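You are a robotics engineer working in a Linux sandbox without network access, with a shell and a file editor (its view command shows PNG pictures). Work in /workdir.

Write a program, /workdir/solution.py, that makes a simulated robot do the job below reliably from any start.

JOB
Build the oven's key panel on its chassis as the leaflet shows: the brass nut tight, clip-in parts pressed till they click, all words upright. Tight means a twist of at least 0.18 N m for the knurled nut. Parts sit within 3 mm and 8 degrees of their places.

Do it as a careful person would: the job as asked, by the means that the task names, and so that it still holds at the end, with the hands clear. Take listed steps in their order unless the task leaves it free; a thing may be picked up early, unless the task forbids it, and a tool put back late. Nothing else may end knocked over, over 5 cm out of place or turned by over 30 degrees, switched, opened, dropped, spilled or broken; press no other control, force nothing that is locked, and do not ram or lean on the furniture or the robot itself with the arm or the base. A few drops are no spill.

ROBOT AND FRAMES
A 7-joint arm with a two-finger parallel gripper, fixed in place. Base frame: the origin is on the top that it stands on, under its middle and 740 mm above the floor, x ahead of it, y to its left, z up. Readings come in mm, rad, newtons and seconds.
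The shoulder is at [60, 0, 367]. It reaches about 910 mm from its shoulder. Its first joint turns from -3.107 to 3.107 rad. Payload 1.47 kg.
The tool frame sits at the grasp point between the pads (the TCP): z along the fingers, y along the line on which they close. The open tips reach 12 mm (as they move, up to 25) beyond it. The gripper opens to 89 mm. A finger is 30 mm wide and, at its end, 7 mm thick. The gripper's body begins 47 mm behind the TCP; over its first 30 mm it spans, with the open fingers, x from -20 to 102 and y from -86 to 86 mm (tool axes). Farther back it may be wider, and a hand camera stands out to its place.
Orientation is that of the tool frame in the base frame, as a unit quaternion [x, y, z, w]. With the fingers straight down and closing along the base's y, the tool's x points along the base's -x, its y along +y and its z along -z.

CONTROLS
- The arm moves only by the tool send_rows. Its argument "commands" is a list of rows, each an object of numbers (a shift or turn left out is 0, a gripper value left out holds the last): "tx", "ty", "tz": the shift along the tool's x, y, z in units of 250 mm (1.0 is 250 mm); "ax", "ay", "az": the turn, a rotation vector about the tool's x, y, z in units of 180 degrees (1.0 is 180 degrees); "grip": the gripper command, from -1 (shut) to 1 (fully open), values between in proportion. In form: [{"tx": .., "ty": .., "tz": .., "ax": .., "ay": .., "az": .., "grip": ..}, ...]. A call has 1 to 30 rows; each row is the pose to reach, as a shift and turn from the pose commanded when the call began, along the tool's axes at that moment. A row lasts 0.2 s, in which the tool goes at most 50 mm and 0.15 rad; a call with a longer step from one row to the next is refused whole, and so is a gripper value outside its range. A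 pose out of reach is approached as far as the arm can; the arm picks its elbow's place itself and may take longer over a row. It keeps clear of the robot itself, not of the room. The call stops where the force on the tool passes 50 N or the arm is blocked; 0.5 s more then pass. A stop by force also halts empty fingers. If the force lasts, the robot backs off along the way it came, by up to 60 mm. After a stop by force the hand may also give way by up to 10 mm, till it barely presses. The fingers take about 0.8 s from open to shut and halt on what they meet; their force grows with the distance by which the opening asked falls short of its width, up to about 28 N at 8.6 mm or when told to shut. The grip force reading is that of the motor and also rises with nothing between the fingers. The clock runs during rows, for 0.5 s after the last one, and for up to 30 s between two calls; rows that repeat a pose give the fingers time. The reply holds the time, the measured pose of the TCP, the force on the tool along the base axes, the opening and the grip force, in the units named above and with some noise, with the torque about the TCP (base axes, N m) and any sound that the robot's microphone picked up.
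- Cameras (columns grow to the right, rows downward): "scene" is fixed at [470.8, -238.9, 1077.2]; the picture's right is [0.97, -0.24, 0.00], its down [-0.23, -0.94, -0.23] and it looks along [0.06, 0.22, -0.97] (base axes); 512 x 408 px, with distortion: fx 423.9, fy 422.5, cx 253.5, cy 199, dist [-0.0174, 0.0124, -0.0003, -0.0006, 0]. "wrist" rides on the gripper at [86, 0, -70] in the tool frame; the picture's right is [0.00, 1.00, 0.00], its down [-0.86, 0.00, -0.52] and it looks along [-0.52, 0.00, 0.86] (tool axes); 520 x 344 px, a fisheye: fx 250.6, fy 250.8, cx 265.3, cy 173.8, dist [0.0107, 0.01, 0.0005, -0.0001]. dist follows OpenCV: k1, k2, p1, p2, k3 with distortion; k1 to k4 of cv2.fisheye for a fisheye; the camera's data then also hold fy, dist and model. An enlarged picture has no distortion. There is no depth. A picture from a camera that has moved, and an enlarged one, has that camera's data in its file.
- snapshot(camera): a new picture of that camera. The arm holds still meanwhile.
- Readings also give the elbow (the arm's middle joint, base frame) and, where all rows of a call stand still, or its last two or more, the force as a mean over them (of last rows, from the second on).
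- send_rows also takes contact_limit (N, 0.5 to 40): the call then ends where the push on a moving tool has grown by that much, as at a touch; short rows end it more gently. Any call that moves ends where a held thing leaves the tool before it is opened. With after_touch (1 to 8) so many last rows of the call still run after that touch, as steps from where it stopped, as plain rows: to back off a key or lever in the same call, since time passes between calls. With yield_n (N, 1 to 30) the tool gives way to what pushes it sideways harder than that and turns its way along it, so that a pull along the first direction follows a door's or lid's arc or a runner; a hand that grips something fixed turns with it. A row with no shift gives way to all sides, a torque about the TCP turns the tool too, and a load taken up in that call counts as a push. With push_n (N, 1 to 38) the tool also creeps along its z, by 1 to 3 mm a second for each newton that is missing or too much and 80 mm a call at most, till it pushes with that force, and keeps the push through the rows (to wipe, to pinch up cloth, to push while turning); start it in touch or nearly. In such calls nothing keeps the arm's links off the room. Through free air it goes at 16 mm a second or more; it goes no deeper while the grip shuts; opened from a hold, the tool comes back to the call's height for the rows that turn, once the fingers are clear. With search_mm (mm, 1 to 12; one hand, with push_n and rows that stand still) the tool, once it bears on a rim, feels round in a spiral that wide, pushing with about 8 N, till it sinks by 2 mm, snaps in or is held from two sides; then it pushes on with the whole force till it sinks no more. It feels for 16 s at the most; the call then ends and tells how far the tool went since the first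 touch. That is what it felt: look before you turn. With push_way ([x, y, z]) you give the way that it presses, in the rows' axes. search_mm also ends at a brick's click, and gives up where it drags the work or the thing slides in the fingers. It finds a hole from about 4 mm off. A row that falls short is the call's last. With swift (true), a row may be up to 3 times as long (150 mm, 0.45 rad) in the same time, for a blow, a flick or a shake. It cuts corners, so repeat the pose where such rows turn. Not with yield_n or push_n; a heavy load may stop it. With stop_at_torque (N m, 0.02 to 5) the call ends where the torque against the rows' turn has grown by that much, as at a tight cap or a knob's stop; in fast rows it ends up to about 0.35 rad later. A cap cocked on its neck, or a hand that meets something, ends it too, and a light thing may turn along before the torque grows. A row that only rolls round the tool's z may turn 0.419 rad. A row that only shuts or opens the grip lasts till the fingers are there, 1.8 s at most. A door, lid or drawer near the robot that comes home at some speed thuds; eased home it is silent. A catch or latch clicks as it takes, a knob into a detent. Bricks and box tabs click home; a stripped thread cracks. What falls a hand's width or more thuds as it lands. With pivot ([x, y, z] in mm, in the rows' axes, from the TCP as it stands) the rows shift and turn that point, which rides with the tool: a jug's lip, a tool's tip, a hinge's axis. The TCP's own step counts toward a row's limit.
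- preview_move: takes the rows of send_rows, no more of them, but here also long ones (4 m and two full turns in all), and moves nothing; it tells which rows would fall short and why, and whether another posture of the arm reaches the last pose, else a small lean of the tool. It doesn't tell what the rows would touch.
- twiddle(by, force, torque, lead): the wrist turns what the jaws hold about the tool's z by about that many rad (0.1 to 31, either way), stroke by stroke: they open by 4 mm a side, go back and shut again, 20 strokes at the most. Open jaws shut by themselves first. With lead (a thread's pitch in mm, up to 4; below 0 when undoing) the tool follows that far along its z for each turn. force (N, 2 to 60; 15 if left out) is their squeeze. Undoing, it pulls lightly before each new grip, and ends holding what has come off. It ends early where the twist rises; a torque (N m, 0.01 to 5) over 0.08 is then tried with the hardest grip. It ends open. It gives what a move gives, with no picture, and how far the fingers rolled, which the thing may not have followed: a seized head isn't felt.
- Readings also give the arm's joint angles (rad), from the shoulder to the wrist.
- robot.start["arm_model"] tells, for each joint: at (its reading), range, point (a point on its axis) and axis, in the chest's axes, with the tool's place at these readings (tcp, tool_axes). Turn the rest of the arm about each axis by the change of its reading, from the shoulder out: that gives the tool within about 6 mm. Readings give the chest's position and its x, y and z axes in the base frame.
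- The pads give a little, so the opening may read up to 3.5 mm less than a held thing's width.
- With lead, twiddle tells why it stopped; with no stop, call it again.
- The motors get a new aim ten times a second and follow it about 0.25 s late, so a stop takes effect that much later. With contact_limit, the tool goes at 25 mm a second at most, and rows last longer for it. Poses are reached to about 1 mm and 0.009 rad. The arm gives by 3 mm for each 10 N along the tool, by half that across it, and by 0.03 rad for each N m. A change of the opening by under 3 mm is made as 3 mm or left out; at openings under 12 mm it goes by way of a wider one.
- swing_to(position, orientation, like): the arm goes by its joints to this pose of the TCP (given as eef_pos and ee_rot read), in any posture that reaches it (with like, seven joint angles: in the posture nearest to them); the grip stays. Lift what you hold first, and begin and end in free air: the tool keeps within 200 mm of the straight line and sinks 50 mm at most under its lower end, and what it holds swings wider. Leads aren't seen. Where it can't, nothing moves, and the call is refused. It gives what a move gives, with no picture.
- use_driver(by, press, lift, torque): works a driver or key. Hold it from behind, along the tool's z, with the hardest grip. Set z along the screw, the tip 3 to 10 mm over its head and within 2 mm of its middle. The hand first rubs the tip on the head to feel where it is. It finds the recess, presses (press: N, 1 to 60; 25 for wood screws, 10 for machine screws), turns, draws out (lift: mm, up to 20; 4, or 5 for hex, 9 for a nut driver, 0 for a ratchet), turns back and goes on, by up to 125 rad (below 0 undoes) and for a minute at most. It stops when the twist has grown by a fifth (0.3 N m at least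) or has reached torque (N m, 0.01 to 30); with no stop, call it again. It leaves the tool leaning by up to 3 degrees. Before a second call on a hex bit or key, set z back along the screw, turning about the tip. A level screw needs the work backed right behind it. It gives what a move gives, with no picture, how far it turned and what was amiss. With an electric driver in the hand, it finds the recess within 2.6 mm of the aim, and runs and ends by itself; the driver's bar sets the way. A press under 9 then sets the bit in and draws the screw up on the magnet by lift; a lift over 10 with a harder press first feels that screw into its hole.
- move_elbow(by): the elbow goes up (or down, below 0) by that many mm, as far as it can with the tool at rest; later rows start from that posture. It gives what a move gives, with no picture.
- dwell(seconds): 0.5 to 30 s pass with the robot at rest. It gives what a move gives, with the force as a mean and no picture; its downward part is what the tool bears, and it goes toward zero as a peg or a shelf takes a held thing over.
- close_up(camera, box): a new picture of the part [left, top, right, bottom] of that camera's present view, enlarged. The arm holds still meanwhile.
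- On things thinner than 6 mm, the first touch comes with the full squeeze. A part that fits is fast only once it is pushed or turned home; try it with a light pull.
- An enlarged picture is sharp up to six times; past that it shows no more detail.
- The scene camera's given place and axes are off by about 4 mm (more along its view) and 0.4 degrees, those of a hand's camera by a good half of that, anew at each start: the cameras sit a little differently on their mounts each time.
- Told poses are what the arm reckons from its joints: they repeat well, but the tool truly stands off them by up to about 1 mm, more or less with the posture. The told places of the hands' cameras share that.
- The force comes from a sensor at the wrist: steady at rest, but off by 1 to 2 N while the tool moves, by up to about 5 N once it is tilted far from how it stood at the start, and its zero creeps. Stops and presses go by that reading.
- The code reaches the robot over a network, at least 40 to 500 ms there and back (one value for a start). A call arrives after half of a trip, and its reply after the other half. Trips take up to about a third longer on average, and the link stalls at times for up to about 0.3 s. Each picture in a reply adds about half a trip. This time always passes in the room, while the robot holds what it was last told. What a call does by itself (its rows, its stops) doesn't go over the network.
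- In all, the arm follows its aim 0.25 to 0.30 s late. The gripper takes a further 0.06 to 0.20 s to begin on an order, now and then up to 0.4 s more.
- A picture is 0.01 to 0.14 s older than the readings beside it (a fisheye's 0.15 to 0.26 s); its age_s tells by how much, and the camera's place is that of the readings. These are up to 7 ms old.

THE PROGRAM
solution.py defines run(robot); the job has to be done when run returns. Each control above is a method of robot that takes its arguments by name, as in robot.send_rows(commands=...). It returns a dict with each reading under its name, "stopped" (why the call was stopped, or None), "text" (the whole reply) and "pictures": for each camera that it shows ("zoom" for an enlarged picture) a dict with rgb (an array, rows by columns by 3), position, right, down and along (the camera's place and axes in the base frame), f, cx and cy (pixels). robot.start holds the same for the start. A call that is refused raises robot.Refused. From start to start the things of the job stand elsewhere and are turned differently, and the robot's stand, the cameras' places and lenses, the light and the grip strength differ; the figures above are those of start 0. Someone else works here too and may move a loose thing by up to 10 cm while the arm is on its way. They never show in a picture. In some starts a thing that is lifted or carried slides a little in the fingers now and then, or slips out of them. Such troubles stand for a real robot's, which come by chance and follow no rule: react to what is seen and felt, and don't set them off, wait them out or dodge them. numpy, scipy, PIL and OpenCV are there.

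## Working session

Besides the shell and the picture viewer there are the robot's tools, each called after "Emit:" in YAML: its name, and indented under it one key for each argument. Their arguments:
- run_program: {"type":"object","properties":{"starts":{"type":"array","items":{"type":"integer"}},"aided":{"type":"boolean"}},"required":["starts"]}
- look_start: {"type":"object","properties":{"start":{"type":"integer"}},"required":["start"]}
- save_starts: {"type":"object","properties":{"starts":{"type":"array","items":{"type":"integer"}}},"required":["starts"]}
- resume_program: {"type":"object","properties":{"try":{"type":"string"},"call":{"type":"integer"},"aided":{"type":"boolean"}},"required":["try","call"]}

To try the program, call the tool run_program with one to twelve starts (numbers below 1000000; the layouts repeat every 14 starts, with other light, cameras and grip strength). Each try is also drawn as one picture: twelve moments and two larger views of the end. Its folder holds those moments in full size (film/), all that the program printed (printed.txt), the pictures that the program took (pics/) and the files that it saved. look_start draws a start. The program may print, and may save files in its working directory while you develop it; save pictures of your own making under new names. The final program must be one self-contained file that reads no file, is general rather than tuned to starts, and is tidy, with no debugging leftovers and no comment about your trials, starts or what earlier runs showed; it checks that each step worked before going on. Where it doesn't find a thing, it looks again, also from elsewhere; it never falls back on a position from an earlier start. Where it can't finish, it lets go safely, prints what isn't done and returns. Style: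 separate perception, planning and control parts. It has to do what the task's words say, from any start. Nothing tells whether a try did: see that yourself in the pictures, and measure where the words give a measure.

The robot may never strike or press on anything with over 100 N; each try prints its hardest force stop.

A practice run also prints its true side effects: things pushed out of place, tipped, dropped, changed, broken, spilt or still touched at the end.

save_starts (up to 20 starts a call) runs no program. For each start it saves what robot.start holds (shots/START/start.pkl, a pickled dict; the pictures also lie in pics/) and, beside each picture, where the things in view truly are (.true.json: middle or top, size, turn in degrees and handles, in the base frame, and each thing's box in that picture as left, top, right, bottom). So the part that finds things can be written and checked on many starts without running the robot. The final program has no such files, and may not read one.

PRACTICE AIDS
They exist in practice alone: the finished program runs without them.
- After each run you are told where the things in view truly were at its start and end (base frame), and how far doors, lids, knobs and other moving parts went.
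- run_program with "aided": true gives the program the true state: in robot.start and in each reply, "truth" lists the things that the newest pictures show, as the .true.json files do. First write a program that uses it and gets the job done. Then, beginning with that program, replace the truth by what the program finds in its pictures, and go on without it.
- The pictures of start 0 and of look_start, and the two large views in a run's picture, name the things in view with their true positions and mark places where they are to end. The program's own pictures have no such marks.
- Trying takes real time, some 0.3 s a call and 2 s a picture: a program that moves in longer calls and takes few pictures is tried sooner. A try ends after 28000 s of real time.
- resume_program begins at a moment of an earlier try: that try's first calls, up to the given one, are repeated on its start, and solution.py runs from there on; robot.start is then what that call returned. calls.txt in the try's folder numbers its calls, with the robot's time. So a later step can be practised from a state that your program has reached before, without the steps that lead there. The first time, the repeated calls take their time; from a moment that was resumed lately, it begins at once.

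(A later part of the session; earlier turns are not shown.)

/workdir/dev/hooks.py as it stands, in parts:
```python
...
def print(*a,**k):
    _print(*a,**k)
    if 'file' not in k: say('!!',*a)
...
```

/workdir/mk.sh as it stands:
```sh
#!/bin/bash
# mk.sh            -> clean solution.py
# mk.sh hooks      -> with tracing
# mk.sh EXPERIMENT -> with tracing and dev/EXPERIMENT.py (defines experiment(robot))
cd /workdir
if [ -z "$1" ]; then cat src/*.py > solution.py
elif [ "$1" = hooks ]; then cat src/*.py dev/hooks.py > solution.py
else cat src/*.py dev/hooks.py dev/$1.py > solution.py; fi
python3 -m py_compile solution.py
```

```bash
cd /workdir && export OMP_NUM_THREADS=1 && python3 - <<'E'
import ast,glob,os,difflib
for f in sorted(glob.glob('src/*.py')):
    g='/tmp/src_before_wrap/'+os.path.basename(f)
    a=ast.unparse(ast.parse(open(f).read())); b=ast.unparse(ast.parse(open(g).read()))
    if a!=b:
        print('==',f)
        for l in difflib.unified_diff(b.splitlines(),a.splitlines(),lineterm='',n=0):
            if l[0] in '+-' and l[:3] not in('+++','---'): print(l[:260])
E
(time python3 dev/t25.py '024_start7[0-3]') 2>&1 | tail -20
```

```text
== src/10_geometry.py
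-    return pose(turn=unit(axis if np.linalg.norm(axis) > 1e-09 else (1, 0, 0)) * np.arctan2(np.linalg.norm(axis), np.dot(a, b)))
+    sine = np.linalg.norm(axis)
+    return pose(turn=unit(axis if sine > 1e-09 else (1, 0, 0)) * np.arctan2(sine, np.dot(a, b)))
-        return np.reshape(self.blocks + [(x - r, y - r, z0, x + r, y + r, z1) for x, y, r, z0, z1 in self.posts], (-1, 2, 3))
+        round_posts = [(x - r, y - r, z0, x + r, y + r, z1) for x, y, r, z0, z1 in self.posts]
+        return np.reshape(self.blocks + round_posts, (-1, 2, 3))
-        return np.min([np.linalg.norm(np.maximum(out, 0), axis=1) + np.minimum(out.max(1), 0) for out in outside], axis=0)
+        gaps = [np.linalg.norm(np.maximum(out, 0), axis=1) + np.minimum(out.max(1), 0) for out in outside]
+        return np.min(gaps, axis=0)
-            hidden |= (first < last) & (np.linalg.norm(offset + ray[:, :2] * nearest[:, None], axis=1) < radius + margin)
+            passes = np.linalg.norm(offset + ray[:, :2] * nearest[:, None], axis=1)
+            hidden |= (first < last) & (passes < radius + margin)
== src/32_fit.py
-    pixels = view.pixels(np.float32(apply(camera @ guess, edges.points)) + np.float32(shifts @ camera[:3, :3].T)[:, None])
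+    points, moves = (np.float32(apply(camera @ guess, edges.points)), np.float32(shifts @ camera[:3, :3].T))
+    pixels = view.pixels(points + moves[:, None])
-    return np.maximum(grain[..., 0] * (x * x - y * y) + grain[..., 1] * 2 * x * y, 0) @ edges.weight / edges.weight.sum()
+    along = np.maximum(grain[..., 0] * (x * x - y * y) + grain[..., 1] * 2 * x * y, 0)
+    return along @ edges.weight / edges.weight.sum()
== src/34_find.py
-    rough = search(shape, view, [flat_pose(x, y, 0, turn) @ SHEET_LEAN for turn in turns], grid(reach, 6), 2.5, covers, 6)
+    guesses = [flat_pose(x, y, 0, turn) @ SHEET_LEAN for turn in turns]
+    rough = search(shape, view, guesses, grid(reach, 6), 2.5, covers, 6)
-        miss += 0.3 * (0.7 - min(np.percentile(np.abs(view.sample(view.project(apply(place, inside)), detail)), 30) / 0.12, 1))
+        glint = np.percentile(np.abs(view.sample(view.project(apply(place, inside)), detail)), 30)
+        miss += 0.3 * (0.7 - min(glint / 0.12, 1))
-    return [cv2.matchTemplate(np.ascontiguousarray(image), mark, cv2.TM_CCOEFF_NORMED).max() * contrast / np.hypot(contrast, 2.0) for image in (flat, flat[::-1, ::-1])]
+    clear = contrast / np.hypot(contrast, 2.0)
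+    return [clear * cv2.matchTemplate(np.ascontiguousarray(image), mark, cv2.TM_CCOEFF_NORMED).max() for image in (flat, flat[::-1, ::-1])]
-            for guess in search(body.shape, view, guesses, spots - middle, step, covers, 2 + len(rows) * step ** 2 // 500):
+            wanted = 2 + len(rows) * step ** 2 // 500
+            for guess in search(body.shape, view, guesses, spots - middle, step, covers, wanted):
-        if new.part not in chosen and (not any((overlap(new.part.body, new.pose, old.part.body, old.pose) for old in chosen.values()))):
+        clashes = (overlap(new.part.body, new.pose, old.part.body, old.pose) for old in chosen.values())
+        if new.part not in chosen and (not any(clashes)):
== src/36_track.py
-    """A closer sight of what stands upright within reach of the guessed pose, which is one of a few parts of the same build."""
+    """A closer sight of what stands upright near the guessed pose, which is one of a few parts of the same build."""
-    """Whether a held body has moved in the fingers between two views of the hand camera; its place is that in the first."""
+    """Whether a held body has moved in the fingers between two views of the hand camera; place is its first pose."""
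== src/38_fallen.py
-    """Directions in a body's frame, and for each its edges as seen from there: points, spans, outward normals, shares."""
+    """Directions in a body's frame, and for each its edges as seen from there: points, spans, normals, shares."""
-        rim = edges.outline & ~body.solid.hides(edges.points + 1.5 * edges.out - 100 * toward, body.centre + 10000.0 * toward)
+        beside = edges.points + 1.5 * edges.out - 100 * toward
+        rim = edges.outline & ~body.solid.hides(beside, body.centre + 10000.0 * toward)
-    return np.array([(pose(turn=(0, 0, yaw)) @ tilt)[:3, :3] for tilt in tilts for yaw in np.arange(0, 2 * np.pi, spin)])
+    yaws = np.arange(0, 2 * np.pi, spin)
+    return np.array([(pose(turn=(0, 0, yaw)) @ tilt)[:3, :3] for tilt in tilts for yaw in yaws])
-    """How like the body a view is for each of its turns and about each of some nearby centres: (scores, column of each centre)."""
+    """How like the body a view is, for each of its turns and about nearby centres: (scores, each centre's column)."""
-    flat, shown = view.flat(plane, line, line, cv2.GaussianBlur(np.dstack([view.shade, strange]), (0, 0), 0.2 * step * view.pixels_per_mm(middle)))
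+    blurred = cv2.GaussianBlur(np.dstack([view.shade, strange]), (0, 0), 0.2 * step * view.pixels_per_mm(middle))
+    flat, shown = view.flat(plane, line, line, blurred)
-    places = np.c_[index(points, normals), index(points + 1.3 * step * outs, bins), index(points - 1.3 * step * outs, bins)]
+    aside = 1.3 * step * outs
+    places = np.c_[index(points, normals), index(points + aside, bins), index(points - aside, bins)]
-    templates = sparse.csr_matrix((np.float32(weights.ravel()), places.ravel(), np.arange(len(turns) + 1) * weights.shape[1]))
+    row_starts = np.arange(len(turns) + 1) * weights.shape[1]
+    templates = sparse.csr_matrix((np.float32(weights.ravel()), places.ravel(), row_starts))
-        heights = body.size[0] / 2 * np.hypot(turns[:, 2, 0], turns[:, 2, 1]) + body.size[2] / 2 * np.abs(turns[:, 2, 2])
+        heights = (body.size[0] * np.hypot(turns[:, 2, 0], turns[:, 2, 1]) + body.size[2] * np.abs(turns[:, 2, 2])) / 2
-    """A sighting from a fit to several views: edges, colour and print count for it, a clash with other things against it."""
+    """A sighting from a fit to several views: edges, colour and print count for it, a clash with things against it."""
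-    clash = np.mean(clearance(scene.things(part), inner[:, None], 0.0, floor=False) < -0.8) + np.mean(inner[:, 2] < -0.8)
-    quality = fit.score * min(1.0, fit.seen / 0.7) - np.median([surface_miss(part, view, place, scene.table) for view in views])
+    gaps = clearance(scene.things(part), inner[:, None], 0.0, floor=False)
+    clash = np.mean(gaps < -0.8) + np.mean(inner[:, 2] < -0.8)
+    quality = fit.score * min(1.0, fit.seen / 0.7)
+    quality -= np.median([surface_miss(part, view, place, scene.table) for view in views])
-            found.append(settle(sighting.pose @ body.rolled((quarter * np.pi / 2, 0, 0)) @ body.rolled((0, 0, half * np.pi)), ((6, 3), (4, 2), (3, 1.5))))
+            rolled = sighting.pose @ body.rolled((quarter * np.pi / 2, 0, 0)) @ body.rolled((0, 0, half * np.pi))
+            found.append(settle(rolled, ((6, 3), (4, 2), (3, 1.5))))
== src/50_kinematics.py
-            step = np.linalg.solve(slopes @ slopes.transpose(0, 2, 1) + 100 * np.eye(free.sum()), slopes @ miss[..., None])[..., 0]
+            damped = slopes @ slopes.transpose(0, 2, 1) + 100 * np.eye(free.sum())
+            step = np.linalg.solve(damped, slopes @ miss[..., None])[..., 0]
-        """Joint angles along a path of tool poses, with the elbow up where it can be; None where the arm can't follow."""
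+        """Joint angles along a path of tool poses, the elbow up where it can be; None where the arm can't follow."""
== src/52_plan.py
-    for lean, twist in itertools.product(np.radians((0, 7, -7)), np.radians((0,) if body.round else (0, 15, -15, 30, -30))):
+    twists = (0,) if body.round else (0, 15, -15, 30, -30)
+    for lean, twist in itertools.product(np.radians((0, 7, -7)), np.radians(twists)):
-        bites = abs(lean) * (span + 10) < body.size[2] - 7 and (span * abs(np.sin(twist)) + 30 < max(body.size[:2]) or not twist)
+        bites = abs(lean) * (span + 10) < body.size[2] - 7
+        bites = bites and (span * abs(np.sin(twist)) + 30 < max(body.size[:2]) or not twist)
-            leaning = shifted(hold @ pose((0, 0, tip), (lean, 0, 0)) @ pose((0, 0, -tip)), abs(lean) * (span / 2 + 10) * UP)
+            leaning = hold @ pose((0, 0, tip), (lean, 0, 0)) @ pose((0, 0, -tip))
+            leaning = shifted(leaning, abs(lean) * (span / 2 + 10) * UP)
-        tips = np.array(list(itertools.product(np.arange(-18, 19, 2.0), contact[:, 1].min() + 4.5 * 1.12 ** np.arange(15))))
+        depths = contact[:, 1].min() + 4.5 * 1.12 ** np.arange(15)
+        tips = np.array(list(itertools.product(np.arange(-18, 19, 2.0), depths)))
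-        corners = np.insert(tips, 1, 0, axis=1)[:, None] + box_corners((-15, -width / 2 - 9, 0), (15, width / 2 + 9, 0))[::2]
+        ends = box_corners((-15, -width / 2 - 9, 0), (15, width / 2 + 9, 0))[::2]
+        corners = np.insert(tips, 1, 0, axis=1)[:, None] + ends
-        """Joint angles at the standoffs of tool poses, and the first of so many postures (or -1) that gets from there to each."""
+        """Joint angles at the standoffs of tool poses, and the first posture (or -1) that goes on to each pose."""
-            left = (postures < 0) & (np.linalg.norm(ends[:, 1, :2, 3], axis=1) < (330 if kept == 4 else 760 if posture else np.inf))
+            within_radius = 330 if kept == 4 else 760 if posture else np.inf
+            left = (postures < 0) & (np.linalg.norm(ends[:, 1, :2, 3], axis=1) < within_radius)
-                postures[left] = np.where(within[::2] & within[1::2] & (np.abs(joints[::2] - joints[1::2]).max(1) < 1.0), posture, -1)
+                smooth = np.abs(joints[::2] - joints[1::2]).max(1) < 1.0
+                postures[left] = np.where(within[::2] & within[1::2] & smooth, posture, -1)
-            for turn, axis, side in itertools.product(np.arange(0, np.pi, np.pi / 12) if body.round else (0,), range(3), (1, -1)):
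+            turns = np.arange(0, np.pi, np.pi / 12) if body.round else (0,)
+            for turn, axis, side in itertools.product(turns, range(3), (1, -1)):
-        """The best grasp of a loose part; biases are (tool pose, cost) pairs for grasps that are turned like that pose."""
+        """The best grasp of a loose part; biases are (tool pose, cost) pairs for grasps turned like that pose."""
-            tips = np.array([apply(grasp.tool, tip_points(round(grasp.opening))) for grasp in grasps[first:first + 150]])
-            batch = list(itertools.compress(grasps[first:first + 150], clearance(things, tips, 0.0, 2.0) > spare))
+            batch = grasps[first:first + 150]
+            tips = np.array([apply(grasp.tool, tip_points(round(grasp.opening))) for grasp in batch])
+            batch = list(itertools.compress(batch, clearance(things, tips, 0.0, 2.0) > spare))
-                if posture < 0 or (best and grasp.cost >= best.cost) or self.hand_room(grasp.tool, grasp.opening, things, (0,)) < spare:
+                beaten = best and grasp.cost >= best.cost
+                if posture < 0 or beaten or self.hand_room(grasp.tool, grasp.opening, things, (0,)) < spare:
-                lands = grasp.direct or self.hand_room(grasp.landing[0] @ grasp.hold, grasp.parting, [], (0,)) > self.EASY_ROOM
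+                letting_go = grasp.landing[0] @ grasp.hold
+                lands = grasp.direct or self.hand_room(letting_go, grasp.parting, [], (0,)) > self.EASY_ROOM
-        costs = np.linalg.norm(spots - near, axis=1) / 100 + 2 * across - np.minimum(room, 35) / 12 + np.maximum(awkward, 0) / 20
+        costs = np.linalg.norm(spots - near, axis=1) / 100 + 2 * across
+        costs += np.maximum(awkward, 0) / 20 - np.minimum(room, 35) / 12
-        for spot in spots[[index for index in np.argsort(costs) if room[index] > 10 and scene.from_edge(spots[index]) > 60]]:
+        free = (room > 10) & (scene.from_edge(spots) > 60)
+        for spot in spots[free][np.argsort(costs[free])]:
-                if any(self.easy([frame @ after.tool for after in following], [after.opening for after in following], things)):
+                afters = [frame @ after.tool for after in following]
+                if any(self.easy(afters, [after.opening for after in following], things)):
-            if self.carry(part, grasp, joints, start, shifted(spot @ grasp.landing[0], CARRY_HEIGHT * UP), 1) is not None:
+            goal = shifted(spot @ grasp.landing[0], CARRY_HEIGHT * UP)
+            if self.carry(part, grasp, joints, start, goal, vias=1) is not None:
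-        """For one tool pose after the other, whether it is reached with room to spare and the wrist no more bent than it needs."""
+        """For one tool pose after the other, whether it is reached with room to spare and without a twisted wrist."""
-        """Points to go by, the best first: ways that are short and pass little over things or along the table's edge."""
-        vias = apply(self.scene.chassis, list(itertools.product(np.arange(-300, 301, 25.0), np.arange(-175, 151, 25.0), [0])))
-        vias = np.r_[vias, [(start + goal) / 2]] * (1, 1, 0)
+        """Points to go by, the best first: ways that are short and pass little over things or near the table's edge."""
+        vias = list(itertools.product(np.arange(-300, 301, 25.0), np.arange(-175, 151, 25.0), [0]))
+        vias = np.r_[apply(self.scene.chassis, vias), [(start + goal) / 2]] * (1, 1, 0)
-            gaps = clearance(self.scene.things(part), points[:, None] + UP * [[6], [85]], part.body.size[1] / 2, floor=False)
+            columns = points[:, None] + UP * [[6], [85]]
+            gaps = clearance(self.scene.things(part), columns, part.body.size[1] / 2, floor=False)
-        """Tool poses that take a held part by a via just over what stands on the way, turning it before or at the via."""
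+        """Tool poses that take a held part by a via, just over what is on the way, turning it before or at the via."""
-            count = int(np.ceil(max(np.linalg.norm(b - a) / 24, (last - first) * (abs(turn) + np.linalg.norm(tilt)) / 0.135)))
+            angle = (last - first) * (abs(turn) + np.linalg.norm(tilt))
+            count = int(np.ceil(max(np.linalg.norm(b - a) / 24, angle / 0.135)))
-        clear = clearance(self.scene.things(part, fixtures=False), tried, 0.0, floor=False).reshape(len(places), -1) > 7.5
+        gaps = clearance(self.scene.things(part, fixtures=False), tried, 0.0, floor=False)
+        clear = gaps.reshape(len(places), -1) > 7.5
-        needed[0], needed[-1] = (max(needed[0], start[2, 3] - places[0][2, 3]), max(needed[-1], goal[2, 3] - places[-1][2, 3]))
-        return np.array([shifted(place, lift * UP) @ grasp.hold for place, lift in zip(places, needed)] + [goal @ grasp.hold])
+        needed[0] = max(needed[0], start[2, 3] - places[0][2, 3])
+        needed[-1] = max(needed[-1], goal[2, 3] - places[-1][2, 3])
+        return np.array([shifted(place, lift * UP) for place, lift in zip(places, needed)] + [goal]) @ grasp.hold
== src/70_arm.py
-        row = dict(zip(('tx', 'ty', 'tz', 'ax', 'ay', 'az'), np.r_[change[:3, 3] / 250, turn_of(change) / np.pi].tolist()))
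+        values = np.r_[change[:3, 3] / 250, turn_of(change) / np.pi]
+        row = dict(zip(('tx', 'ty', 'tz', 'ax', 'ay', 'az'), values.tolist()))
-                if not self.move(*self.kinematics.forward(np.linspace(start, start + gone * (joints - start), 6))[0][1:], step=25):
+                tools = self.kinematics.forward(np.linspace(start, start + gone * (joints - start), 6))[0]
+                if not self.move(*tools[1:], step=25):
-            picture = self.call('close_up', camera='wrist', box=[int(value) for value in np.round(box)])['pictures']['zoom']
+            reply = self.call('close_up', camera='wrist', box=[int(value) for value in np.round(box)])
+            picture = reply['pictures']['zoom']
== src/72_survey.py
+    STRIPS = ((330, 0, 60, 340), (420, 15, 270, 550), (640, 15, 480, 760), (800, 20, 690, 970))
-        if not within[0] or (self.planner and self.planner.arm_room(joints, self.arm.opening, self.scene.things())[0] < 8):
+        cramped = self.planner and self.planner.arm_room(joints, self.arm.opening, self.scene.things())[0] < 8
+        if not within[0] or cramped:
-        """Look the whole table over for the parts that are not fitted yet; again from the sides while one is in doubt."""
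+        """Look the whole table over for the parts that are not fitted; again from the sides while one is in doubt."""
-            for camera_x, x0, x1, pitch in ((330, 60, 340, 0), (420, 270, 550, 15), (640, 480, 760, 15), (800, 690, 970, 20)):
+            for camera_x, pitch, x0, x1 in self.STRIPS:
-                    sightings += self.scan((x0, y - 270, x1, y + 30), wanted) + self.scan((x0, y - 10, x1, y + 290), wanted)
+                    sightings += self.scan((x0, y - 270, x1, y + 30), wanted)
+                    sightings += self.scan((x0, y - 10, x1, y + 290), wanted)
-        if reach > 25 and sighting.quality > 0.25 and (np.linalg.norm((centre - point)[:2]) > (55 if sighting.quality > 0.7 else 25)):
+        off_centre = np.linalg.norm((centre - point)[:2]) > (55 if sighting.quality > 0.7 else 25)
+        if reach > 25 and sighting.quality > 0.25 and off_centre:
== src/74_fit.py
-            grasp = self.sight(part) and self.planner.grasp(part, arm.joints, biases + [(planned.tool, -4.0)], self.spare)
+            biases.append((planned.tool, -4.0))
+            grasp = self.sight(part) and self.planner.grasp(part, arm.joints, biases, self.spare)
-        """Take the held part to a pose: low, so that it would not fall far, or by a swing where there is no such way."""
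+        """Take the held part to a pose: low, so that it would not fall far, or failing that by a swing."""
-        while (spot := self.planner.rest_spot(part, grasp, arm.joints, arm.aim @ inverse(grasp.hold), blocked)) is not None:
+        while True:
+            spot = self.planner.rest_spot(part, grasp, arm.joints, arm.aim @ inverse(grasp.hold), blocked)
+            if spot is None:
+                raise Setback('no free spot was found to set it down')
-        raise Setback('no free spot was found to set it down')
start70
start71
   switch board [186. 196.] | I c14.7 p-20 0.8s spot 2.5s p-20 second 9 rows 107mm top 85 q2 0.0 q4 0.1 0.4s | D c0.2 p0 0.1s 11 rows 181mm top 40 q2 -0.0 q4 -0.0 0.1s
start72
start73
   display board [168. -26.] | I c16.4 p-20 1.3s spot 8.2s p-20 second NO PATH 3.7s | D c1.4 p0 0.1s 30 rows 411mm top 45 q2 -0.0 q4 0.0 0.1s

real	0m53.844s
user	0m53.443s
sys	0m0.176s
```

```bash
cd /workdir && cat dev/hooks.py
```

```text
# ---- dev hooks ----
import pickle,time,sys,functools
np.set_printoptions(precision=2,suppress=True,linewidth=200)
_tr=open('trace.txt','w')
def say(*a): print(*a,file=_tr,flush=True)
_print=print
def print(*a,**k):
    _print(*a,**k)
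    if 'file' not in k: say('!!',*a)
LOG=[]; VERB=[True]; NCALL=[0]; START=[None]; CUR={}
_SKIP=('time','eef_pos','ee_rot','wrist_force','ft_torque','opening','grasp_force','joint angles','elbow','chest position','chest axes',"joints allow a turn about the tool's z of",'mean force','truth')
def _where():
    f=sys._getframe(2); names=[]; part=None
    while f:
        n=f.f_code.co_name
        if n not in('call','_logged','move','look','w','advance','searches','<module>','run','build','fit','_run','<genexpr>','leg') and f.f_globals is globals():
            names.append(n)
            if part is None and isinstance(f.f_locals.get('part'),Part) and n not in('<listcomp>',): part=f.f_locals['part']
        f=f.f_back
    return '/'.join(names[:2][::-1]),part
_call=Arm.call
def _logged(self,control,**a):
    NCALL[0]+=1; tag,part=_where()
    try: r=_call(self,control,**a)
    except Setback as e:
        say('%3d REFUSED %s %s'%(NCALL[0],tag,e)); raise
    if r.get('pictures'):
        p=list(r['pictures'].values())[0]
        LOG.append(dict(n=NCALL[0],pic=p,tool=self.tool,o=self.opening,truth=r.get('truth'),corr=self.correction.copy(),tag=tag+' '+(part.name if part else '')))
        if 'scene' in CUR and CUR['scene']: s=CUR['scene']; LOG[-1].update(chassis=s.chassis,loose={p.name:T for p,T in s.loose.items()},fitted=[p.name for p in s.fitted],table=s.table,edge=s.edge,fix=[T for _,T in s.fixtures])
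        say('%3d %s #%d %s'%(NCALL[0],control,len(LOG)-1,LOG[-1]['tag']))
    elif 'eef_pos' in r:
        extra=[l[:200] for l in r['text'].split('\n') if l.split(':')[0] not in _SKIP and 'changed by as much as was asked' not in l]
        say('%3d %-9s %s t=%.1f p=%s F=%s T=%s o=%.1f g=%.0f %s%s'%(NCALL[0],control,tag,r['time'],r['eef_pos'],r['wrist_force'],r['ft_torque'],r['opening'],r['grasp_force'],'STOP ' if r['stopped'] else '',extra or ''))
    return r
Arm.call=_logged
def after(owner,name,note):
    f=getattr(owner,name) if owner else globals()[name]
    @functools.wraps(f)
    def w(*a,**k):
        r=f(*a,**k); note(r,*a); return r
    setattr(owner,name,w) if owner else globals().__setitem__(name,w)
def before(owner,name,note):
    f=getattr(owner,name)
    @functools.wraps(f)
    def w(*a,**k):
        note(*a); return f(*a,**k)
    setattr(owner,name,w)
def _caller(): 
    f=sys._getframe(3)
    return f.f_code.co_name,f.f_locals
after(None,'sight_standing',lambda r,kin,view,guess,*a: say('  sight',kin[0].name,'' if r.part is kin[0] else 'IS '+r.part.name,'q %.2f'%r.quality,r.legible,r.pose[:2,3]-guess[:2,3],'%.1f'%np.degrees(wrap(yaw_of(r.pose)-yaw_of(guess))),'at',r.pose[:3,3]))
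after(None,'has_slid',lambda r,*a: r and say('  SLID'))
def _refined(r,shape,views,guess,*a):
    name,loc=_caller()
    if name=='line_up': say('  base %.2f %.2f'%(r.score,r.seen),(r.pose@inverse(guess)@loc['seat']-loc['seat'])[:3,3])
    if name in('confirm','is_home'): say('  done %.2f %.2f'%(r.score,r.seen),(r.pose-guess)[:3,3],np.degrees(turn_of(inverse(guess)@r.pose)))
after(None,'refine',_refined)
before(Fitter,'close_on',lambda f,part,g: say('grasp',part.name,'direct',g.direct,'cost %.1f'%g.cost,'open',g.opening,g.joints))
def _pressed(r,arm,force=None):
    f=CUR.get('fitter')
    if f and f.grasp and 'part' in CUR: say('  >> %s'%('press %d'%force if np.ndim(force)==0 else 'touch'),(arm.tool@inverse(f.grasp.hold))[:3,3]-f.scene.seat(CUR['part'])[:3,3],arm.force,arm.heard)
after(Arm,'press',_pressed); after(Arm,'feel',_pressed)
def _fit(f,part):
    CUR.update(fitter=f,part=part); s=f.scene; k=len(s.fitted)
    pickle.dump(dict(chassis=s.chassis,table=s.table,fix=[T for _,T in s.fixtures],loose={p.name:T for p,T in s.loose.items()},fitted=[p.name for p in s.fitted],corr=f.arm.correction,start=START[0],n=NCALL[0]),open('state%d.pkl'%k,'wb')); say('== state',k,part.name,'call',NCALL[0])
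before(Fitter,'fit',_fit)
def _bench(r,sv): CUR['scene']=sv.scene; say('corr',sv.arm.correction[:3,3],np.degrees(turn_of(sv.arm.correction)),'chassis',sv.scene.chassis[:3,3],np.degrees(turn_of(sv.scene.chassis)))
after(Surveyor,'find_bench',_bench)
after(Surveyor,'survey',lambda r,sv,*a: say('survey: missing',[p.name for p in sv.parts if p not in sv.scene.loose and p not in sv.scene.fitted]))
after(Surveyor,'look_for',lambda r,sv,part,*a: say('look_for',part.name,sv.scene.loose[part][:3,3],'up',sv.scene.loose[part][2,:3],r))
def _hunted(r,part,views,point,reach,scene):
    LOG[-1].update(hunt=dict(part=part.name,n=len(views),point=point,reach=reach,pose=r.pose,q=r.quality))
    say('  hunt',part.name,len(views),'at',point,'q %.2f'%r.quality,r.legible,'centre',apply(r.pose,part.body.centre),'up',r.pose[2,:3])
after(None,'find_fallen',_hunted)
after(Planner,'carry',lambda r,pl,part,g,j,s,goal: _caller()[0]=='rest_spot' or say('  carry',None if r is None else (len(r),'%.0f mm'%np.linalg.norm(np.diff(r[:,:2,3],axis=0),axis=1).sum(),'top %.0f'%(r@inverse(g.hold))[:,2,3].max()),j))
def dump():
    for e in LOG:
        p=e['pic']
        if 'rgb' in p: e['pic']=dict({k:v for k,v in p.items() if k!='rgb'},png=cv2.imencode('.png',np.asarray(p['rgb']))[1])
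    pickle.dump(LOG,open('log.pkl','wb'))
def restore(robot,path):
    parts=leaflet_steps(); P={p.name:p for p in parts}
    d=pickle.load(open(path,'rb')); now=robot.start; robot.start=d['start']; START[0]=d['start']; arm=Arm(robot); arm.reading=now; arm.aim=arm.tool; arm.correction=d['corr']; NCALL[0]=d['n']
    sv=Surveyor(arm,parts); sv.scene=Scene(d['chassis'],d['table'],-224.0,list(zip([ROBOT_STAND]+[s[0] for s in SHEETS],d['fix'])),{P[k]:T for k,T in d['loose'].items()},[P[k] for k in d['fitted']]); sv.planner=Planner(arm.kinematics,sv.scene); CUR['scene']=sv.scene
    return arm,sv,P
_run=run
def run(robot):
    START[0]=dict(robot.start)
    try: experiment(robot) if 'experiment' in globals() else _run(robot)
    finally: dump()
```

```bash
cd /workdir && cat src/74_fit.py
```

```text
class Fitter:
    """Takes one part to its place."""

    NEAR = 27.0     # how far short of a grasp the hand stops for a look
    HOVER = 9.0     # how far above its guides a part is held for a look
    TRUST = (0.3, 1.0, 0.0)    # in that look: little along the camera's slant, fully across it
    TRIES = 24      # how often a part may be taken, set down or sought
    # Where a part is tried, in mm from its place, while it stands on the rim of its guides.
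    SIDESTEPS = ((0, 0), (1.3, 0), (-1.3, 0), (0, 1.1), (0, -1.1), (2.6, 0), (-2.6, 0), (0, 2.4), (0, -2.4))

    def __init__(self, arm, surveyor):
        self.arm, self.surveyor, self.scene, self.planner = arm, surveyor, surveyor.scene, surveyor.planner
        self.grasp = None        # of the part in the hand
        self.as_taken = None     # its place and a view of it as the jaws shut
        self.doubt = None        # "moved", "fallen" or "blocked", where the part has to be looked into
        self.read = False        # its print was read when it was last looked for
        self.tight = False       # the nut has taken its torque
        self.failed = []         # tool poses of the grasps that were tried on it in vain
        self.pops = arm.pops     # those that have been seen to
        self.spare = 0.8         # the least room that the fingers must have round it

    def persist(self, part, step, tries):
        """Repeat a step, starting over after a setback, till it says that it is done; returns whether it did."""
        for _ in range(tries):
            try:
                if step(self, part):
                    return True
            except Setback as setback:
                print(f"{part.name}: {setback}")
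                if self.grasp and not self.holds():
                    self.release(part, self.arm.tool @ inverse(self.grasp.hold), "fallen")
                self.withdraw(part)
        if self.holds():
            self.give_up(part)
        return False

    def fit(self, part):
        if not self.persist(part, Fitter.advance, self.TRIES):
            raise Impasse(f"the {part.name} could not be fitted")
        if not self.persist(part, Fitter.secure, 4):
            raise Impasse(f"a clip at the {part.name} does not hold")

    def advance(self, part):
        """Do the next thing that a part needs; returns whether it is fitted."""
        if self.grasp:
            self.set_down(part)
        elif self.doubt == "blocked":
            self.make_room(part)
        elif self.doubt or part not in self.scene.loose:
            self.look_for(part)
        elif self.scene.in_guides(part) and (part.joint != "thread" or self.tight):
            self.finish(part)
        elif self.take(part) and self.grasp.direct:
            self.insert(part, self.line_up(part))
        return part in self.scene.fitted

    def put_aside(self, part):
        """Do the next thing that takes a part to a free spot; returns whether it is there."""
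        if self.doubt:
            self.look_for(part)
        elif self.grasp or self.take(part):
            self.set_down(part)
            return True
        return False

    def look_for(self, part):
        self.read, self.doubt = self.surveyor.look_for(part, self.doubt in ("fallen", "blocked")), None

    def make_room(self, part):
        """Where a part can't be got at: see what stands round it now and move that aside, or do with less room."""
        scene, place = self.scene, self.scene.loose[part]
        self.surveyor.survey()
        scene.loose[part], self.doubt = place, "fallen"
        for other in scene.neighbours(part, 35):
            if Fitter(self.arm, self.surveyor).persist(other, Fitter.put_aside, 4):
                return
        self.spare = max(self.spare - 0.65, -0.5)

    def holds(self):
        return self.grasp is not None and self.grasp.widths[0] - 4 < self.arm.opening < self.grasp.widths[1] + 1.5

    def check_hold(self):
        if not self.holds():
            raise Setback("it slipped out of the fingers")

    def release(self, part, place, doubt=None):
        """Note that a part is out of the hand, and about where."""
        self.grasp, self.scene.loose[part], self.doubt, self.read = None, place, doubt, False

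    def withdraw(self, part):
        """Take a low hand straight up, or back along the fingers where that has more room."""
        arm, things = self.arm, self.scene.things(part)
        if arm.tool[2, 3] < 125:
            ways = (shifted(arm.aim, STANDOFF * UP), backed(arm.aim, STANDOFF))
            arm.move(max(ways, key=lambda tool: self.planner.hand_room(tool, arm.opening, things, (0,))), step=20)

    def give_up(self, part):
        """Free the hand: on a free spot if it can, or else on what is under it."""
        try:
            self.set_down(part)
        except Setback:
            self.arm.feel(shifted(self.arm.aim, (12 - self.arm.tool[2, 3]) * UP))
            self.arm.move(opening=min(self.arm.opening + RELEASE, FULL_OPENING))

    def sight(self, part):
        """A close look at a part that stands on the table; where it is another of its build, the two trade places."""
        scene, guess = self.scene, self.scene.loose[part]
        view = self.arm.look(apply(guess, part.body.corners(14)))
        kin = [part] + [other for other in self.surveyor.wanted if other.body is part.body and other is not part]
        sighting = sight_standing(kin, view, guess, scene.table, scene.things(part))
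        if sighting.quality < 0.3:
            self.doubt = "moved"
            raise Setback("it is not where it was seen")
        if not (sighting.legible or self.read):
            self.doubt = "fallen"
            raise Setback("its print can't be read")
        if sighting.part is not part:
            scene.loose[part] = scene.loose.get(sighting.part, guess)
        scene.loose[sighting.part] = sighting.pose
        return sighting.part is part

    def take(self, part):
        """Pick a part up; returns False where a close look shows that it has to be reached in another way."""
        arm, biases = self.arm, [(tool, 6.0) for tool in self.failed]
        grasp = planned = self.planner.grasp(part, arm.joints, biases, self.spare)
        if planned is None:
            self.doubt = "blocked"
            raise Setback("no way to take it was found")
        self.failed.append(planned.tool)
        if planned.opening < arm.opening - 3:
            arm.move(opening=planned.opening)
        self.surveyor.travel(planned.joints)
        arm.move(backed(planned.tool, self.NEAR), opening=planned.opening, hold=2)
        if stands(planned.place):
            biases.append((planned.tool, -4.0))
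            grasp = self.sight(part) and self.planner.grasp(part, arm.joints, biases, self.spare)
        taken = bool(grasp) and angle_between(planned.tool, grasp.tool) < 0.3
        if taken:
            self.close_on(part, grasp)
        else:
            arm.move(backed(planned.tool, STANDOFF), step=25)
        self.failed.pop()
        return taken

    def close_on(self, part, grasp):
        """Go the last stretch to a grasp, shut the jaws and lift the part a little."""
        arm = self.arm
        if arm.move(backed(grasp.tool, self.NEAR - 2), grasp.tool, opening=grasp.opening, step=5, contact_limit=5):
            arm.move(opening=0)
            self.grasp = grasp
        if not self.holds():
            arm.move(opening=grasp.opening)
            doubts = ("blocked", None if stands(grasp.place) else "fallen", "fallen")
            self.release(part, grasp.place, doubts[len(self.failed) % 3])
            raise Setback("the jaws did not get it")
        del self.scene.loose[part]
        if stands(grasp.place):
            grasp.hold = settled(inverse(grasp.place) @ arm.tool)
        if grasp.direct:
            place = arm.tool @ inverse(grasp.hold)
            self.as_taken = (place, arm.look(apply(place, part.body.corners(8))))
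        arm.move(shifted(arm.aim, 15 * UP), step=8)
        self.check_hold()

    def carry(self, part, goal):
        """Take the held part to a pose: low, so that it would not fall far, or failing that by a swing."""
        arm, hold = self.arm, self.grasp.hold
        for _ in range(2):
            path = self.planner.carry(part, self.grasp, arm.joints, arm.aim @ inverse(hold), goal)
            arrived = path is not None and arm.move(path[0], *path[:-1], path[-2], path[-1], hold=2)
            if path is not None and not self.holds():
                stop = np.argmin(np.linalg.norm(path[:, :3, 3] - arm.tool[:3, 3], axis=1))
                self.release(part, path[max(stop - 2, 0)] @ inverse(hold), "fallen")
            self.check_hold()
            if arrived:
                return
            self.withdraw(part)
            self.check_hold()
        self.surveyor.approach(backed(goal @ hold, -CARRY_HEIGHT), part, hold)
        arm.move(goal @ hold, step=20, hold=2)
        self.check_hold()

    def set_down(self, part):
        """Put the held part on a free spot of the table, upright or a quarter turn nearer to that."""
        arm, grasp, blocked = self.arm, self.grasp, []
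        while True:
            spot = self.planner.rest_spot(part, grasp, arm.joints, arm.aim @ inverse(grasp.hold), blocked)
            if spot is None:
                raise Setback("no free spot was found to set it down")
            let_go, lying = (spot @ place for place in grasp.landing)
            self.carry(part, shifted(let_go, CARRY_HEIGHT * UP))
            arm.feel(shifted(let_go @ grasp.hold, -8 * UP))
            self.check_hold()
            if self.height(let_go) < 13:
                arm.move(opening=grasp.parting)
                self.release(part, lying, None if stands(grasp.place) else "fallen")
                arm.move(backed(arm.aim, STANDOFF), step=25)
                return
            blocked.append(spot[:3, 3])
            arm.move(shifted(arm.aim, 15 * UP))

    def line_up(self, part):
        """Hold a part over its place, see that it sits in the fingers as it did, and return where its home is."""
        arm, scene, seat = self.arm, self.scene, self.scene.seat(part)
        self.carry(part, shifted(seat, (part.body.entry + self.HOVER) * UP))
        held = arm.tool @ inverse(self.grasp.hold)
        view = arm.look(np.r_[apply(held, part.body.corners(8)), apply(seat, part.body.corners(22))])
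        if has_slid(part.body, *self.as_taken, view):
            raise Setback("it slid in the fingers")
        fit = refine(scene.assembly(), [view], scene.chassis, (0.7, 0.7, 0.1, 0.001, 0.001, 0.001),
                     [(part.body.solid, held)])
        offset = (inverse(seat) @ fit.pose @ inverse(scene.chassis) @ seat)[:3, 3]
        return seat @ pose(np.clip(offset * self.TRUST, -1.0, 1.0))

    def height(self, home):
        """How far the held part is above its home, if it has not slid."""
        return (self.arm.tool @ inverse(self.grasp.hold))[2, 3] - home[2, 3]

    def enter(self, part, home):
        """Lower the held part into its guides with a light push."""
        arm, body = self.arm, part.body
        for x, y in self.SIDESTEPS:
            tool = home @ flat_pose(x, y) @ self.grasp.hold
            arm.move(shifted(tool, (body.entry + 4) * UP), step=5)
            arm.feel(shifted(tool, -3 * UP))
            for _ in range(16):
                before = self.height(home)
                self.check_hold()
                arm.press(7)
                if self.height(home) < body.guided:
                    return
                if before - self.height(home) < 0.5:
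                    break
            arm.press(0)
        raise Setback("it did not go into its guides")

    def click(self, forces):
        """Press harder step by step; returns whether the clip was heard."""
        for force in forces:
            if "snap" not in self.arm.heard:
                self.arm.press(force)
        return "snap" in self.arm.heard

    def let_go(self, part, home):
        arm, tool = self.arm, home @ self.grasp.hold
        arm.press(2)
        arm.move(opening=self.grasp.widths[0] + RELEASE)
        self.release(part, home, "fallen")
        arm.move(shifted(arm.aim, 10 * UP), shifted(tool, 45 * UP), step=15, hold=1)

    def prodding(self, part):
        """The tool pose with the shut finger tips on a part that is home."""
        height, turn = part.body.prod
        return self.scene.chassis @ flat_pose(*part.seat) @ tool_pose((0, 0, height + tip_reach(0)), turn)

    def prod(self, part):
        """Press a part that stands in its guides with the shut finger tips, till it clicks or is felt to be home."""
        arm, tool = self.arm, self.prodding(part)
        arm.heard.clear()
        arm.move(shifted(tool, 45 * UP), shifted(tool, 16 * UP), opening=0, step=12)
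        arm.feel(shifted(tool, -4 * UP))
        arm.press(15)
        clicked = self.click((27, 38, 38))
        arm.press(4)
        level = arm.tool[2, 3] - tool[2, 3]
        arm.move(shifted(tool, 45 * UP), step=15)
        if not clicked and abs(level) > 1.8:
            raise Setback("it did not click")

    def screw(self, part, home):
        """Run the nut down its thread and tighten it."""
        arm, tool = self.arm, home @ self.grasp.hold
        for _ in range(3):
            if arm.force[2] < 3.5:
                arm.press(7)
        start = self.height(home)
        arm.press(2)
        if start < 3:
            self.grasp.hold, self.grasp.landing = part.body.flip @ self.grasp.hold, (part.body.flip, part.body.flip)
            raise Setback("it does not take the thread this way up")
        turned, tight = 0.0, False
        for _ in range(6):
            reply = arm.call("twiddle", by=19.0, force=15, torque=NUT_TORQUE, lead=THREAD_PITCH)
            turned += reply["fingers rolled"]
            arm.aim, tight = arm.tool, "torque" in (reply["stopped"] or "")
            height = start - THREAD_PITCH * turned / (2 * np.pi)
            if tight:
                break
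            arm.move(tool_pose(tool[:3, 3] + (max(height, 0) + 0.5) * UP, yaw_of(arm.tool)))
        if tight and height > 2.5:
            arm.call("twiddle", by=-min(turned + 7, 31), force=40, lead=-THREAD_PITCH)
            arm.aim = arm.tool
            raise Setback("it bound on the thread")
        self.release(part, home, "fallen")
        arm.move(shifted(arm.aim, 45 * UP), step=15, hold=1)
        if not tight:
            raise Setback("it did not come tight")
        self.tight = True

    def insert(self, part, home):
        self.arm.heard.clear()
        self.enter(part, home)
        if part.joint == "thread":
            self.screw(part, home)
        else:
            clicked = part.joint == "rest" or self.click((14, 19, 23, 23))
            self.let_go(part, home)
            if not clicked:
                self.prod(part)
        self.confirm(part)

    def confirm(self, part):
        """See that a part that was let go is on its place."""
        scene, seat = self.scene, self.scene.seat(part)
        view = self.arm.look(apply(seat, part.body.corners(16)))
        fit = refine(part.body.shape, [view], seat, (0.7, 0.7, 0.3, 0.005, 0.005, 0.01), scene.things(part))
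        if fit.score < 0.36 or np.linalg.norm((fit.pose - seat)[:3, 3]) > 2.5:
            raise Setback("it is not seen on its place")
        scene.mark_fitted(part)
        self.arm.move(shifted(self.arm.aim, 30 * UP))

    def finish(self, part):
        """Make sure of a part that was found in its guides."""
        if part.joint == "clip":
            self.doubt = "fallen"
            self.surveyor.approach(self.prodding(part))
            self.prod(part)
            self.withdraw(part)
        self.scene.mark_fitted(part)

    def secure(self, part):
        """Where a clip came open, press the part and those round it home again; returns whether all is shut."""
        pops = self.arm.pops
        for other in self.scene.fitted * (pops > self.pops):
            tool, near = self.prodding(other), np.linalg.norm(np.subtract(other.seat, part.seat)) < 45
            if near and other.joint == "clip" and self.planner.hand_room(tool, 0, self.scene.things(other), (0,)) > 0:
                self.surveyor.approach(tool)
                self.prod(other)
        self.pops = pops
        return self.arm.pops == pops


def run(robot):
    arm = Arm(robot)
    surveyor = Surveyor(arm, leaflet_steps())
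    try:
        surveyor.find_bench()
        surveyor.survey()
        for part in surveyor.wanted:
            Fitter(arm, surveyor).fit(part)
    except (Setback, Impasse) as reason:
        print(f"Stopped: {reason}")
    arm.move(shifted(arm.aim, max(200 - arm.tool[2, 3], 5) * UP))
    left = [part.name for part in surveyor.wanted]
    print("Not done: " + ", ".join(left) if left else "The key panel is built.")
```

```bash
cd /workdir && cat src/70_arm.py src/72_survey.py
```

```text
# =============================================================================
# Control: the arm
# =============================================================================

class Setback(Exception):
    """A step did not go as planned; it may be tried again."""


class Impasse(Exception):
    """The job can't be taken further."""


class Arm:
    """The robot's controls, with a record of the commanded pose that rows start from."""

    # How far the tool gives for each newton, along the axes outward from the robot, sideways and up.
    GIVE = np.array([[0.64, 0, 0.28], [0, 0.6, 0], [0.28, 0, 0.53]])

    def __init__(self, robot):
        self.robot, self.reading = robot, robot.start
        self.kinematics = Kinematics(robot.start)
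        self.aim = self.tool
        self.lens = View(robot.start["pictures"]["wrist"])
        self.mount = inverse(self.tool) @ self.lens.told
        self.correction = np.eye(4)
        self.tare = np.zeros(3)
        self.heard = []    # sounds since this was last cleared
        self.pops = 0      # how often a clip was heard to come open

    @property
    def tool(self):
        return pose(self.reading["eef_pos"], Rotation.from_quat(self.reading["ee_rot"]).as_rotvec())

    @property
    def opening(self):
        return self.reading["opening"]

    @property
    def joints(self):
        return np.array(self.reading["joint angles"])

    @property
    def force(self):
        return np.array(self.reading["wrist_force"]) - self.tare

    def call(self, control, **arguments):
        try:
            reply = getattr(self.robot, control)(**arguments)
        except self.robot.Refused as refusal:
            raise Setback(f"{control} was refused: {refusal}") from None
        if "eef_pos" in reply:
            self.reading = reply
        sounds = re.findall(r"\w+", " ".join(re.findall(r"heard: (.*)", reply["text"])))
        self.heard += sounds
        self.pops += sounds.count("pop")
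        return reply

    def poses(self, goals, step):
        """Poses that lead in short straight steps from the commanded one through the goals."""
        for here, goal in zip((self.aim, *goals), goals):
            change = inverse(here) @ goal
            shift, turn = change[:3, 3], turn_of(change)
            count = int(max(1, np.ceil(np.linalg.norm(shift) / step), np.ceil(np.linalg.norm(turn) / 0.14)))
            yield from (here @ pose(shift * k / count, turn * k / count) for k in range(1, count + 1))

    def row(self, goal, opening):
        change = inverse(self.aim) @ goal
        values = np.r_[change[:3, 3] / 250, turn_of(change) / np.pi]
        row = dict(zip(("tx", "ty", "tz", "ax", "ay", "az"), values.tolist()))
        return row if opening is None else dict(row, grip=float(np.clip(2 * opening / FULL_OPENING - 1, -1, 1)))

    def move(self, *goals, opening=None, step=45.0, hold=0, **options):
        """Go through the goals, or stay, while the jaws go to an opening; returns whether the tool got there."""
        poses = list(self.poses(goals or (self.aim,), step))
        poses += poses[-1:] * hold
        for first in range(0, len(poses), 30):
            some = poses[first:first + 30]
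            reply = self.call("send_rows", commands=[self.row(goal, opening) for goal in some], **options)
            if reply["stopped"] or "out of reach" in reply["text"]:
                self.aim = self.tool
                return False
            self.aim = some[-1]
        return True

    def feel(self, goal):
        """Go slowly towards a pose; returns whether the tool touched something on the way."""
        self.tare = np.array(self.reading["wrist_force"])
        return not self.move(goal, step=2.0, contact_limit=4)

    def press(self, force):
        """Bear straight down on what the tool touches with about this force, and with none sideways."""
        x, y = self.tool[:2, 3] - self.kinematics.points[0, :2]
        axes = flat_pose(0, 0, 0, np.arctan2(y, x))[:3, :3]
        self.move(shifted(self.aim, axes @ self.GIVE @ axes.T @ (self.force - force * UP)), step=1.6, hold=1)

    def swing(self, joints):
        """Go by the joints, in a straight line; in shorter legs or by rows where the robot refuses the whole way."""
        for _ in range(12):
            start = self.joints
            whole = np.abs(joints - start).max()
            shares = [1.0] + [share for share in (0.5, 0.25, 0.7, 0.35, 0.12) if whole > 0.4]
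            gone = next((share for share in shares if self.leg(start + share * (joints - start))), None)
            if gone is None:
                gone = min(0.4 / whole, 1.0)
                tools = self.kinematics.forward(np.linspace(start, start + gone * (joints - start), 6))[0]
                if not self.move(*tools[1:], step=25):
                    break
            if gone == 1.0:
                return
        raise Setback("the arm found no way there")

    def leg(self, joints):
        """One swing; returns False where the robot refuses it."""
        goal = self.kinematics.forward(joints[None])[0][0]
        try:
            reply = self.call("swing_to", position=goal[:3, 3].tolist(), like=joints.tolist(),
                              orientation=Rotation.from_matrix(goal[:3, :3]).as_quat().tolist())
        except Setback:
            return False
        self.aim = self.tool if reply["stopped"] else goal
        if reply["stopped"]:
            raise Setback(f"the arm was stopped on its way: {reply['stopped']}")
        return True

    def camera_at(self, position, yaw, pitch):
        """The tool pose that puts the hand camera at a place; the angles are in degrees."""
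        turn = tool_pose((0, 0, 0), np.radians(yaw), np.radians(pitch))
        return shifted(turn, np.array(position) - apply(turn, self.mount[:3, 3]))

    def camera_on(self, point, distance, yaw, pitch):
        """The tool pose that aims the hand camera at a point."""
        along = (self.camera_at(point, yaw, pitch) @ self.mount)[:3, 2]
        return self.camera_at(point - distance * along, yaw, pitch)

    def rest(self):
        self.call("dwell", seconds=0.5)

    def look(self, points=None):
        """A picture from the hand camera: the whole view, or an enlargement that holds these points."""
        if points is None:
            picture = self.call("snapshot", camera="wrist")["pictures"]["wrist"]
        else:
            pixels = self.lens.pixels(apply(inverse(self.tool @ self.mount @ self.correction), points))
            middle, half = (pixels.max(0) + pixels.min(0)) / 2, np.maximum(np.ptp(pixels, axis=0) / 2, 40)
            middle = np.clip(middle, 20, self.lens.size - 20)
            box = np.r_[np.maximum(middle - half, 0), np.minimum(middle + half, self.lens.size - 1)]
            reply = self.call("close_up", camera="wrist", box=[int(value) for value in np.round(box)])
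            picture = reply["pictures"]["zoom"]
        return View(picture, self.correction, [(finger_shape(self.opening), self.tool)])


class Surveyor:
    """Moves the hand camera about and keeps the scene up to date."""

    # The table is looked over in strips: the camera's x, the hand's pitch in degrees, and the strip's first and last x.
    STRIPS = ((330, 0, 60, 340), (420, 15, 270, 550), (640, 15, 480, 760), (800, 20, 690, 970))

    def __init__(self, arm, parts):
        self.arm, self.parts = arm, parts
        self.scene = self.planner = None
        self.last_seen = {}    # poses of the parts before they were looked for anew

    @property
    def wanted(self):
        return [part for part in self.parts if not self.scene or part not in self.scene.fitted]

    def travel(self, joints, held=None, hold=None):
        """Swing to joint angles by a way that is clear of all that is known."""
        load = apply(inverse(hold), held.body.skin()) if held else ()
        way = self.planner.route(self.arm.joints, joints, self.arm.opening, self.scene.things(held), load)
        if way is None:
            raise Setback("no clear way was found")
        for stop in way:
            self.arm.swing(stop)

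    def approach(self, tool, held=None, hold=None):
        """Swing to the standoff of a tool pose."""
        (joints,), (posture,) = self.planner.reachable([tool])
        if posture < 0:
            raise Setback("the place is out of reach")
        self.travel(joints, held, hold)

    def go(self, tool):
        """Take the empty hand to a pose and let it settle; returns whether it can get there."""
        joints, within = self.arm.kinematics.solve(tool)
        cramped = self.planner and self.planner.arm_room(joints, self.arm.opening, self.scene.things())[0] < 8
        if not within[0] or cramped:
            return False
        self.travel(joints[0]) if self.planner else self.arm.swing(joints[0])
        self.arm.rest()
        return True

    def find_bench(self):
        """Find the chassis and the two sheets from high above, and calibrate the hand camera on the chassis."""
        arm = self.arm
        arm.move(shifted(arm.aim, 80 * UP), opening=FULL_OPENING)
        for x, y in ((600, -20), (560, 180), (560, -220), (700, 0)):
            if self.go(arm.camera_at((x, y, 480), 0, 12)):
                overview = arm.look()
                chassis = find_chassis(CHASSIS, overview)
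                if chassis.score * chassis.seen > 0.35:
                    break
        else:
            raise Impasse("the chassis was not found")
        self.go(arm.camera_at(apply(chassis.pose, (100, 60, 425)), np.degrees(yaw_of(chassis.pose)) + 90, 35))
        behind = arm.look()
        self.scene = Scene(chassis.pose, table_colour(overview, chassis.pose), table_edge(overview, chassis.pose),
                           self.fixtures(behind, chassis.pose))
        self.planner = Planner(arm.kinematics, self.scene)
        results = [self.calibrate()]
        while results[-1][1].score < 0.65 and len(results) < 3:
            results.append(self.calibrate(25 * len(results)))
        arm.correction, fit = max(results, key=lambda result: result[1].score)
        behind.pose = behind.told @ arm.correction
        self.scene.chassis, self.scene.fixtures = fit.pose, self.fixtures(behind, fit.pose)

    def calibrate(self, turn=0):
        """The hand camera's correction and the fit of the chassis, from close views on several sides of it."""
        chassis, views = self.scene.chassis, []
        for yaw, y in ((90, 50), (150, 0), (0, 90), (-90, -60), (0, -90)):
            if self.go(chassis @ tool_pose((0, y, 90), np.radians(yaw - turn))):
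                corners = [(x, np.clip(y + by, -135, 135), 0) for x in (-50, 50) for by in (-70, 70)]
                views.append(self.arm.look(apply(chassis, corners)))
        if len(views) < 2:
            raise Impasse("the chassis can't be seen from close by")
        return fit_mount(CHASSIS, views, levelled(fit_mount(CHASSIS, views, chassis)[1].pose))

    @staticmethod
    def fixtures(view, chassis):
        return [(ROBOT_STAND, np.eye(4))] + [(sheet[0], find_sheet(sheet, view, chassis, []).pose) for sheet in SHEETS]

    def scan(self, region, parts):
        """Sightings of parts that stand in a region (x0, y0, x1, y1) of the table."""
        x0, y0, x1, y1 = region
        view = self.arm.look(np.array([(x, y, 0) for x in (x0, x1) for y in (y0, y1)]))
        covers = [(CHASSIS, self.scene.chassis)] + self.scene.fixtures
        return find_parts(view, parts, self.scene, covers, (x0 - 40, y0 - 40, x1 + 40, y1 + 40))

    def survey(self, asides=(0, 90, -90)):
        """Look the whole table over for the parts that are not fitted; again from the sides while one is in doubt."""
        wanted, y, sightings = self.wanted, self.scene.chassis[1, 3], []
        self.arm.move(opening=FULL_OPENING)
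        for aside in asides:
            for camera_x, pitch, x0, x1 in self.STRIPS:
                if self.go(self.arm.camera_at((camera_x, y + aside, 450), 0, pitch)):
                    sightings += self.scan((x0, y - 270, x1, y + 30), wanted)
                    sightings += self.scan((x0, y - 10, x1, y + 290), wanted)
            found = assign(sightings)
            if all(part in found and found[part].sure for part in wanted):
                break
        self.last_seen.update(self.scene.loose)
        self.scene.loose = {part: sighting.pose for part, sighting in found.items()}
        return found

    def scan_round(self, part, point):
        """A sighting of a part that stands on the table not far from a point, or None."""
        x, y, _ = point
        if not self.go(self.arm.camera_at((np.clip(x + 60, 330, 800), y, 420), 0, 18 if x > 300 else 0)):
            return None
        known = [Sighting(other, place, 0.6, True)
                 for other, place in self.scene.loose.items() if other.body is part.body]
        return assign(known + self.scan((x - 130, y - 130, x + 130, y + 130), [part, *self.scene.loose])).get(part)

    def hunt(self, part, point, reach=60):
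        """A sighting of a part that lies any way round near a point, from views on up to four sides, or None."""
        point, margin, views = np.r_[point[:2], 18.0], 0.3 * max(part.body.size), []
        for side in (-90, 0, 90, 180):
            for pitch, turn in itertools.product((-6, 10, 24, 45), (0, 25, -25)):
                if self.go(self.arm.camera_on(point, 215, side + turn, pitch)):
                    views.append(self.arm.look(point + grid(72 + margin, 12)))
                    break
        if len(views) < 2:
            return None
        sighting = find_fallen(part, views, point, reach + margin, self.scene)
        centre = apply(sighting.pose, part.body.centre)
        off_centre = np.linalg.norm((centre - point)[:2]) > (55 if sighting.quality > 0.7 else 25)
        if reach > 25 and sighting.quality > 0.25 and off_centre:
            return self.hunt(part, centre, 25) or sighting
        return sighting

    def searches(self, part, last, fallen):
        """Ever wider looks for a part: round its last place, all over the table, and on the chassis."""
        standing = lambda sighting: sighting if sighting and sighting.sure else None
        if last is not None:
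            if not fallen:
                yield standing(self.scan_round(part, last[:3, 3]))
            yield self.hunt(part, last[:3, 3])
        seen = self.survey((0, 90)).get(part)
        if seen:
            yield self.hunt(part, seen.pose[:3, 3], 25) if fallen or not seen.sure else seen
        around = [] if last is None else [last[:3, 3] + 100 * heading(turn) for turn in np.arange(6) * np.pi / 3]
        for point in around + [apply(self.scene.chassis, (0, y, 0)) for y in (-85, 0, 85)]:
            yield self.hunt(part, point)

    def look_for(self, part, fallen):
        """Find a part again that is not where it was; returns whether its print was read."""
        last = self.last_seen[part] = self.scene.loose.pop(part, self.last_seen.get(part))
        best = None
        self.arm.move(opening=FULL_OPENING)
        for sighting in self.searches(part, last, fallen):
            best = sighting if sighting and (not best or sighting.quality > best.quality) else best
            if best and best.quality > 0.5:
                break
        if not best or best.quality < 0.33:
            raise Impasse(f"the {part.name} was not found")
        # The nut's two ends look alike: it is taken to lie the way round that it was left.
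        other_way = part.joint == "thread" and last is not None and last[:3, 2] @ best.pose[:3, 2] < -0.5
        self.scene.loose[part] = best.pose @ part.body.flip if other_way else best.pose
        return best.legible
```

```bash
cd /workdir && ./mk.sh hooks
```

```text
(no output)
```

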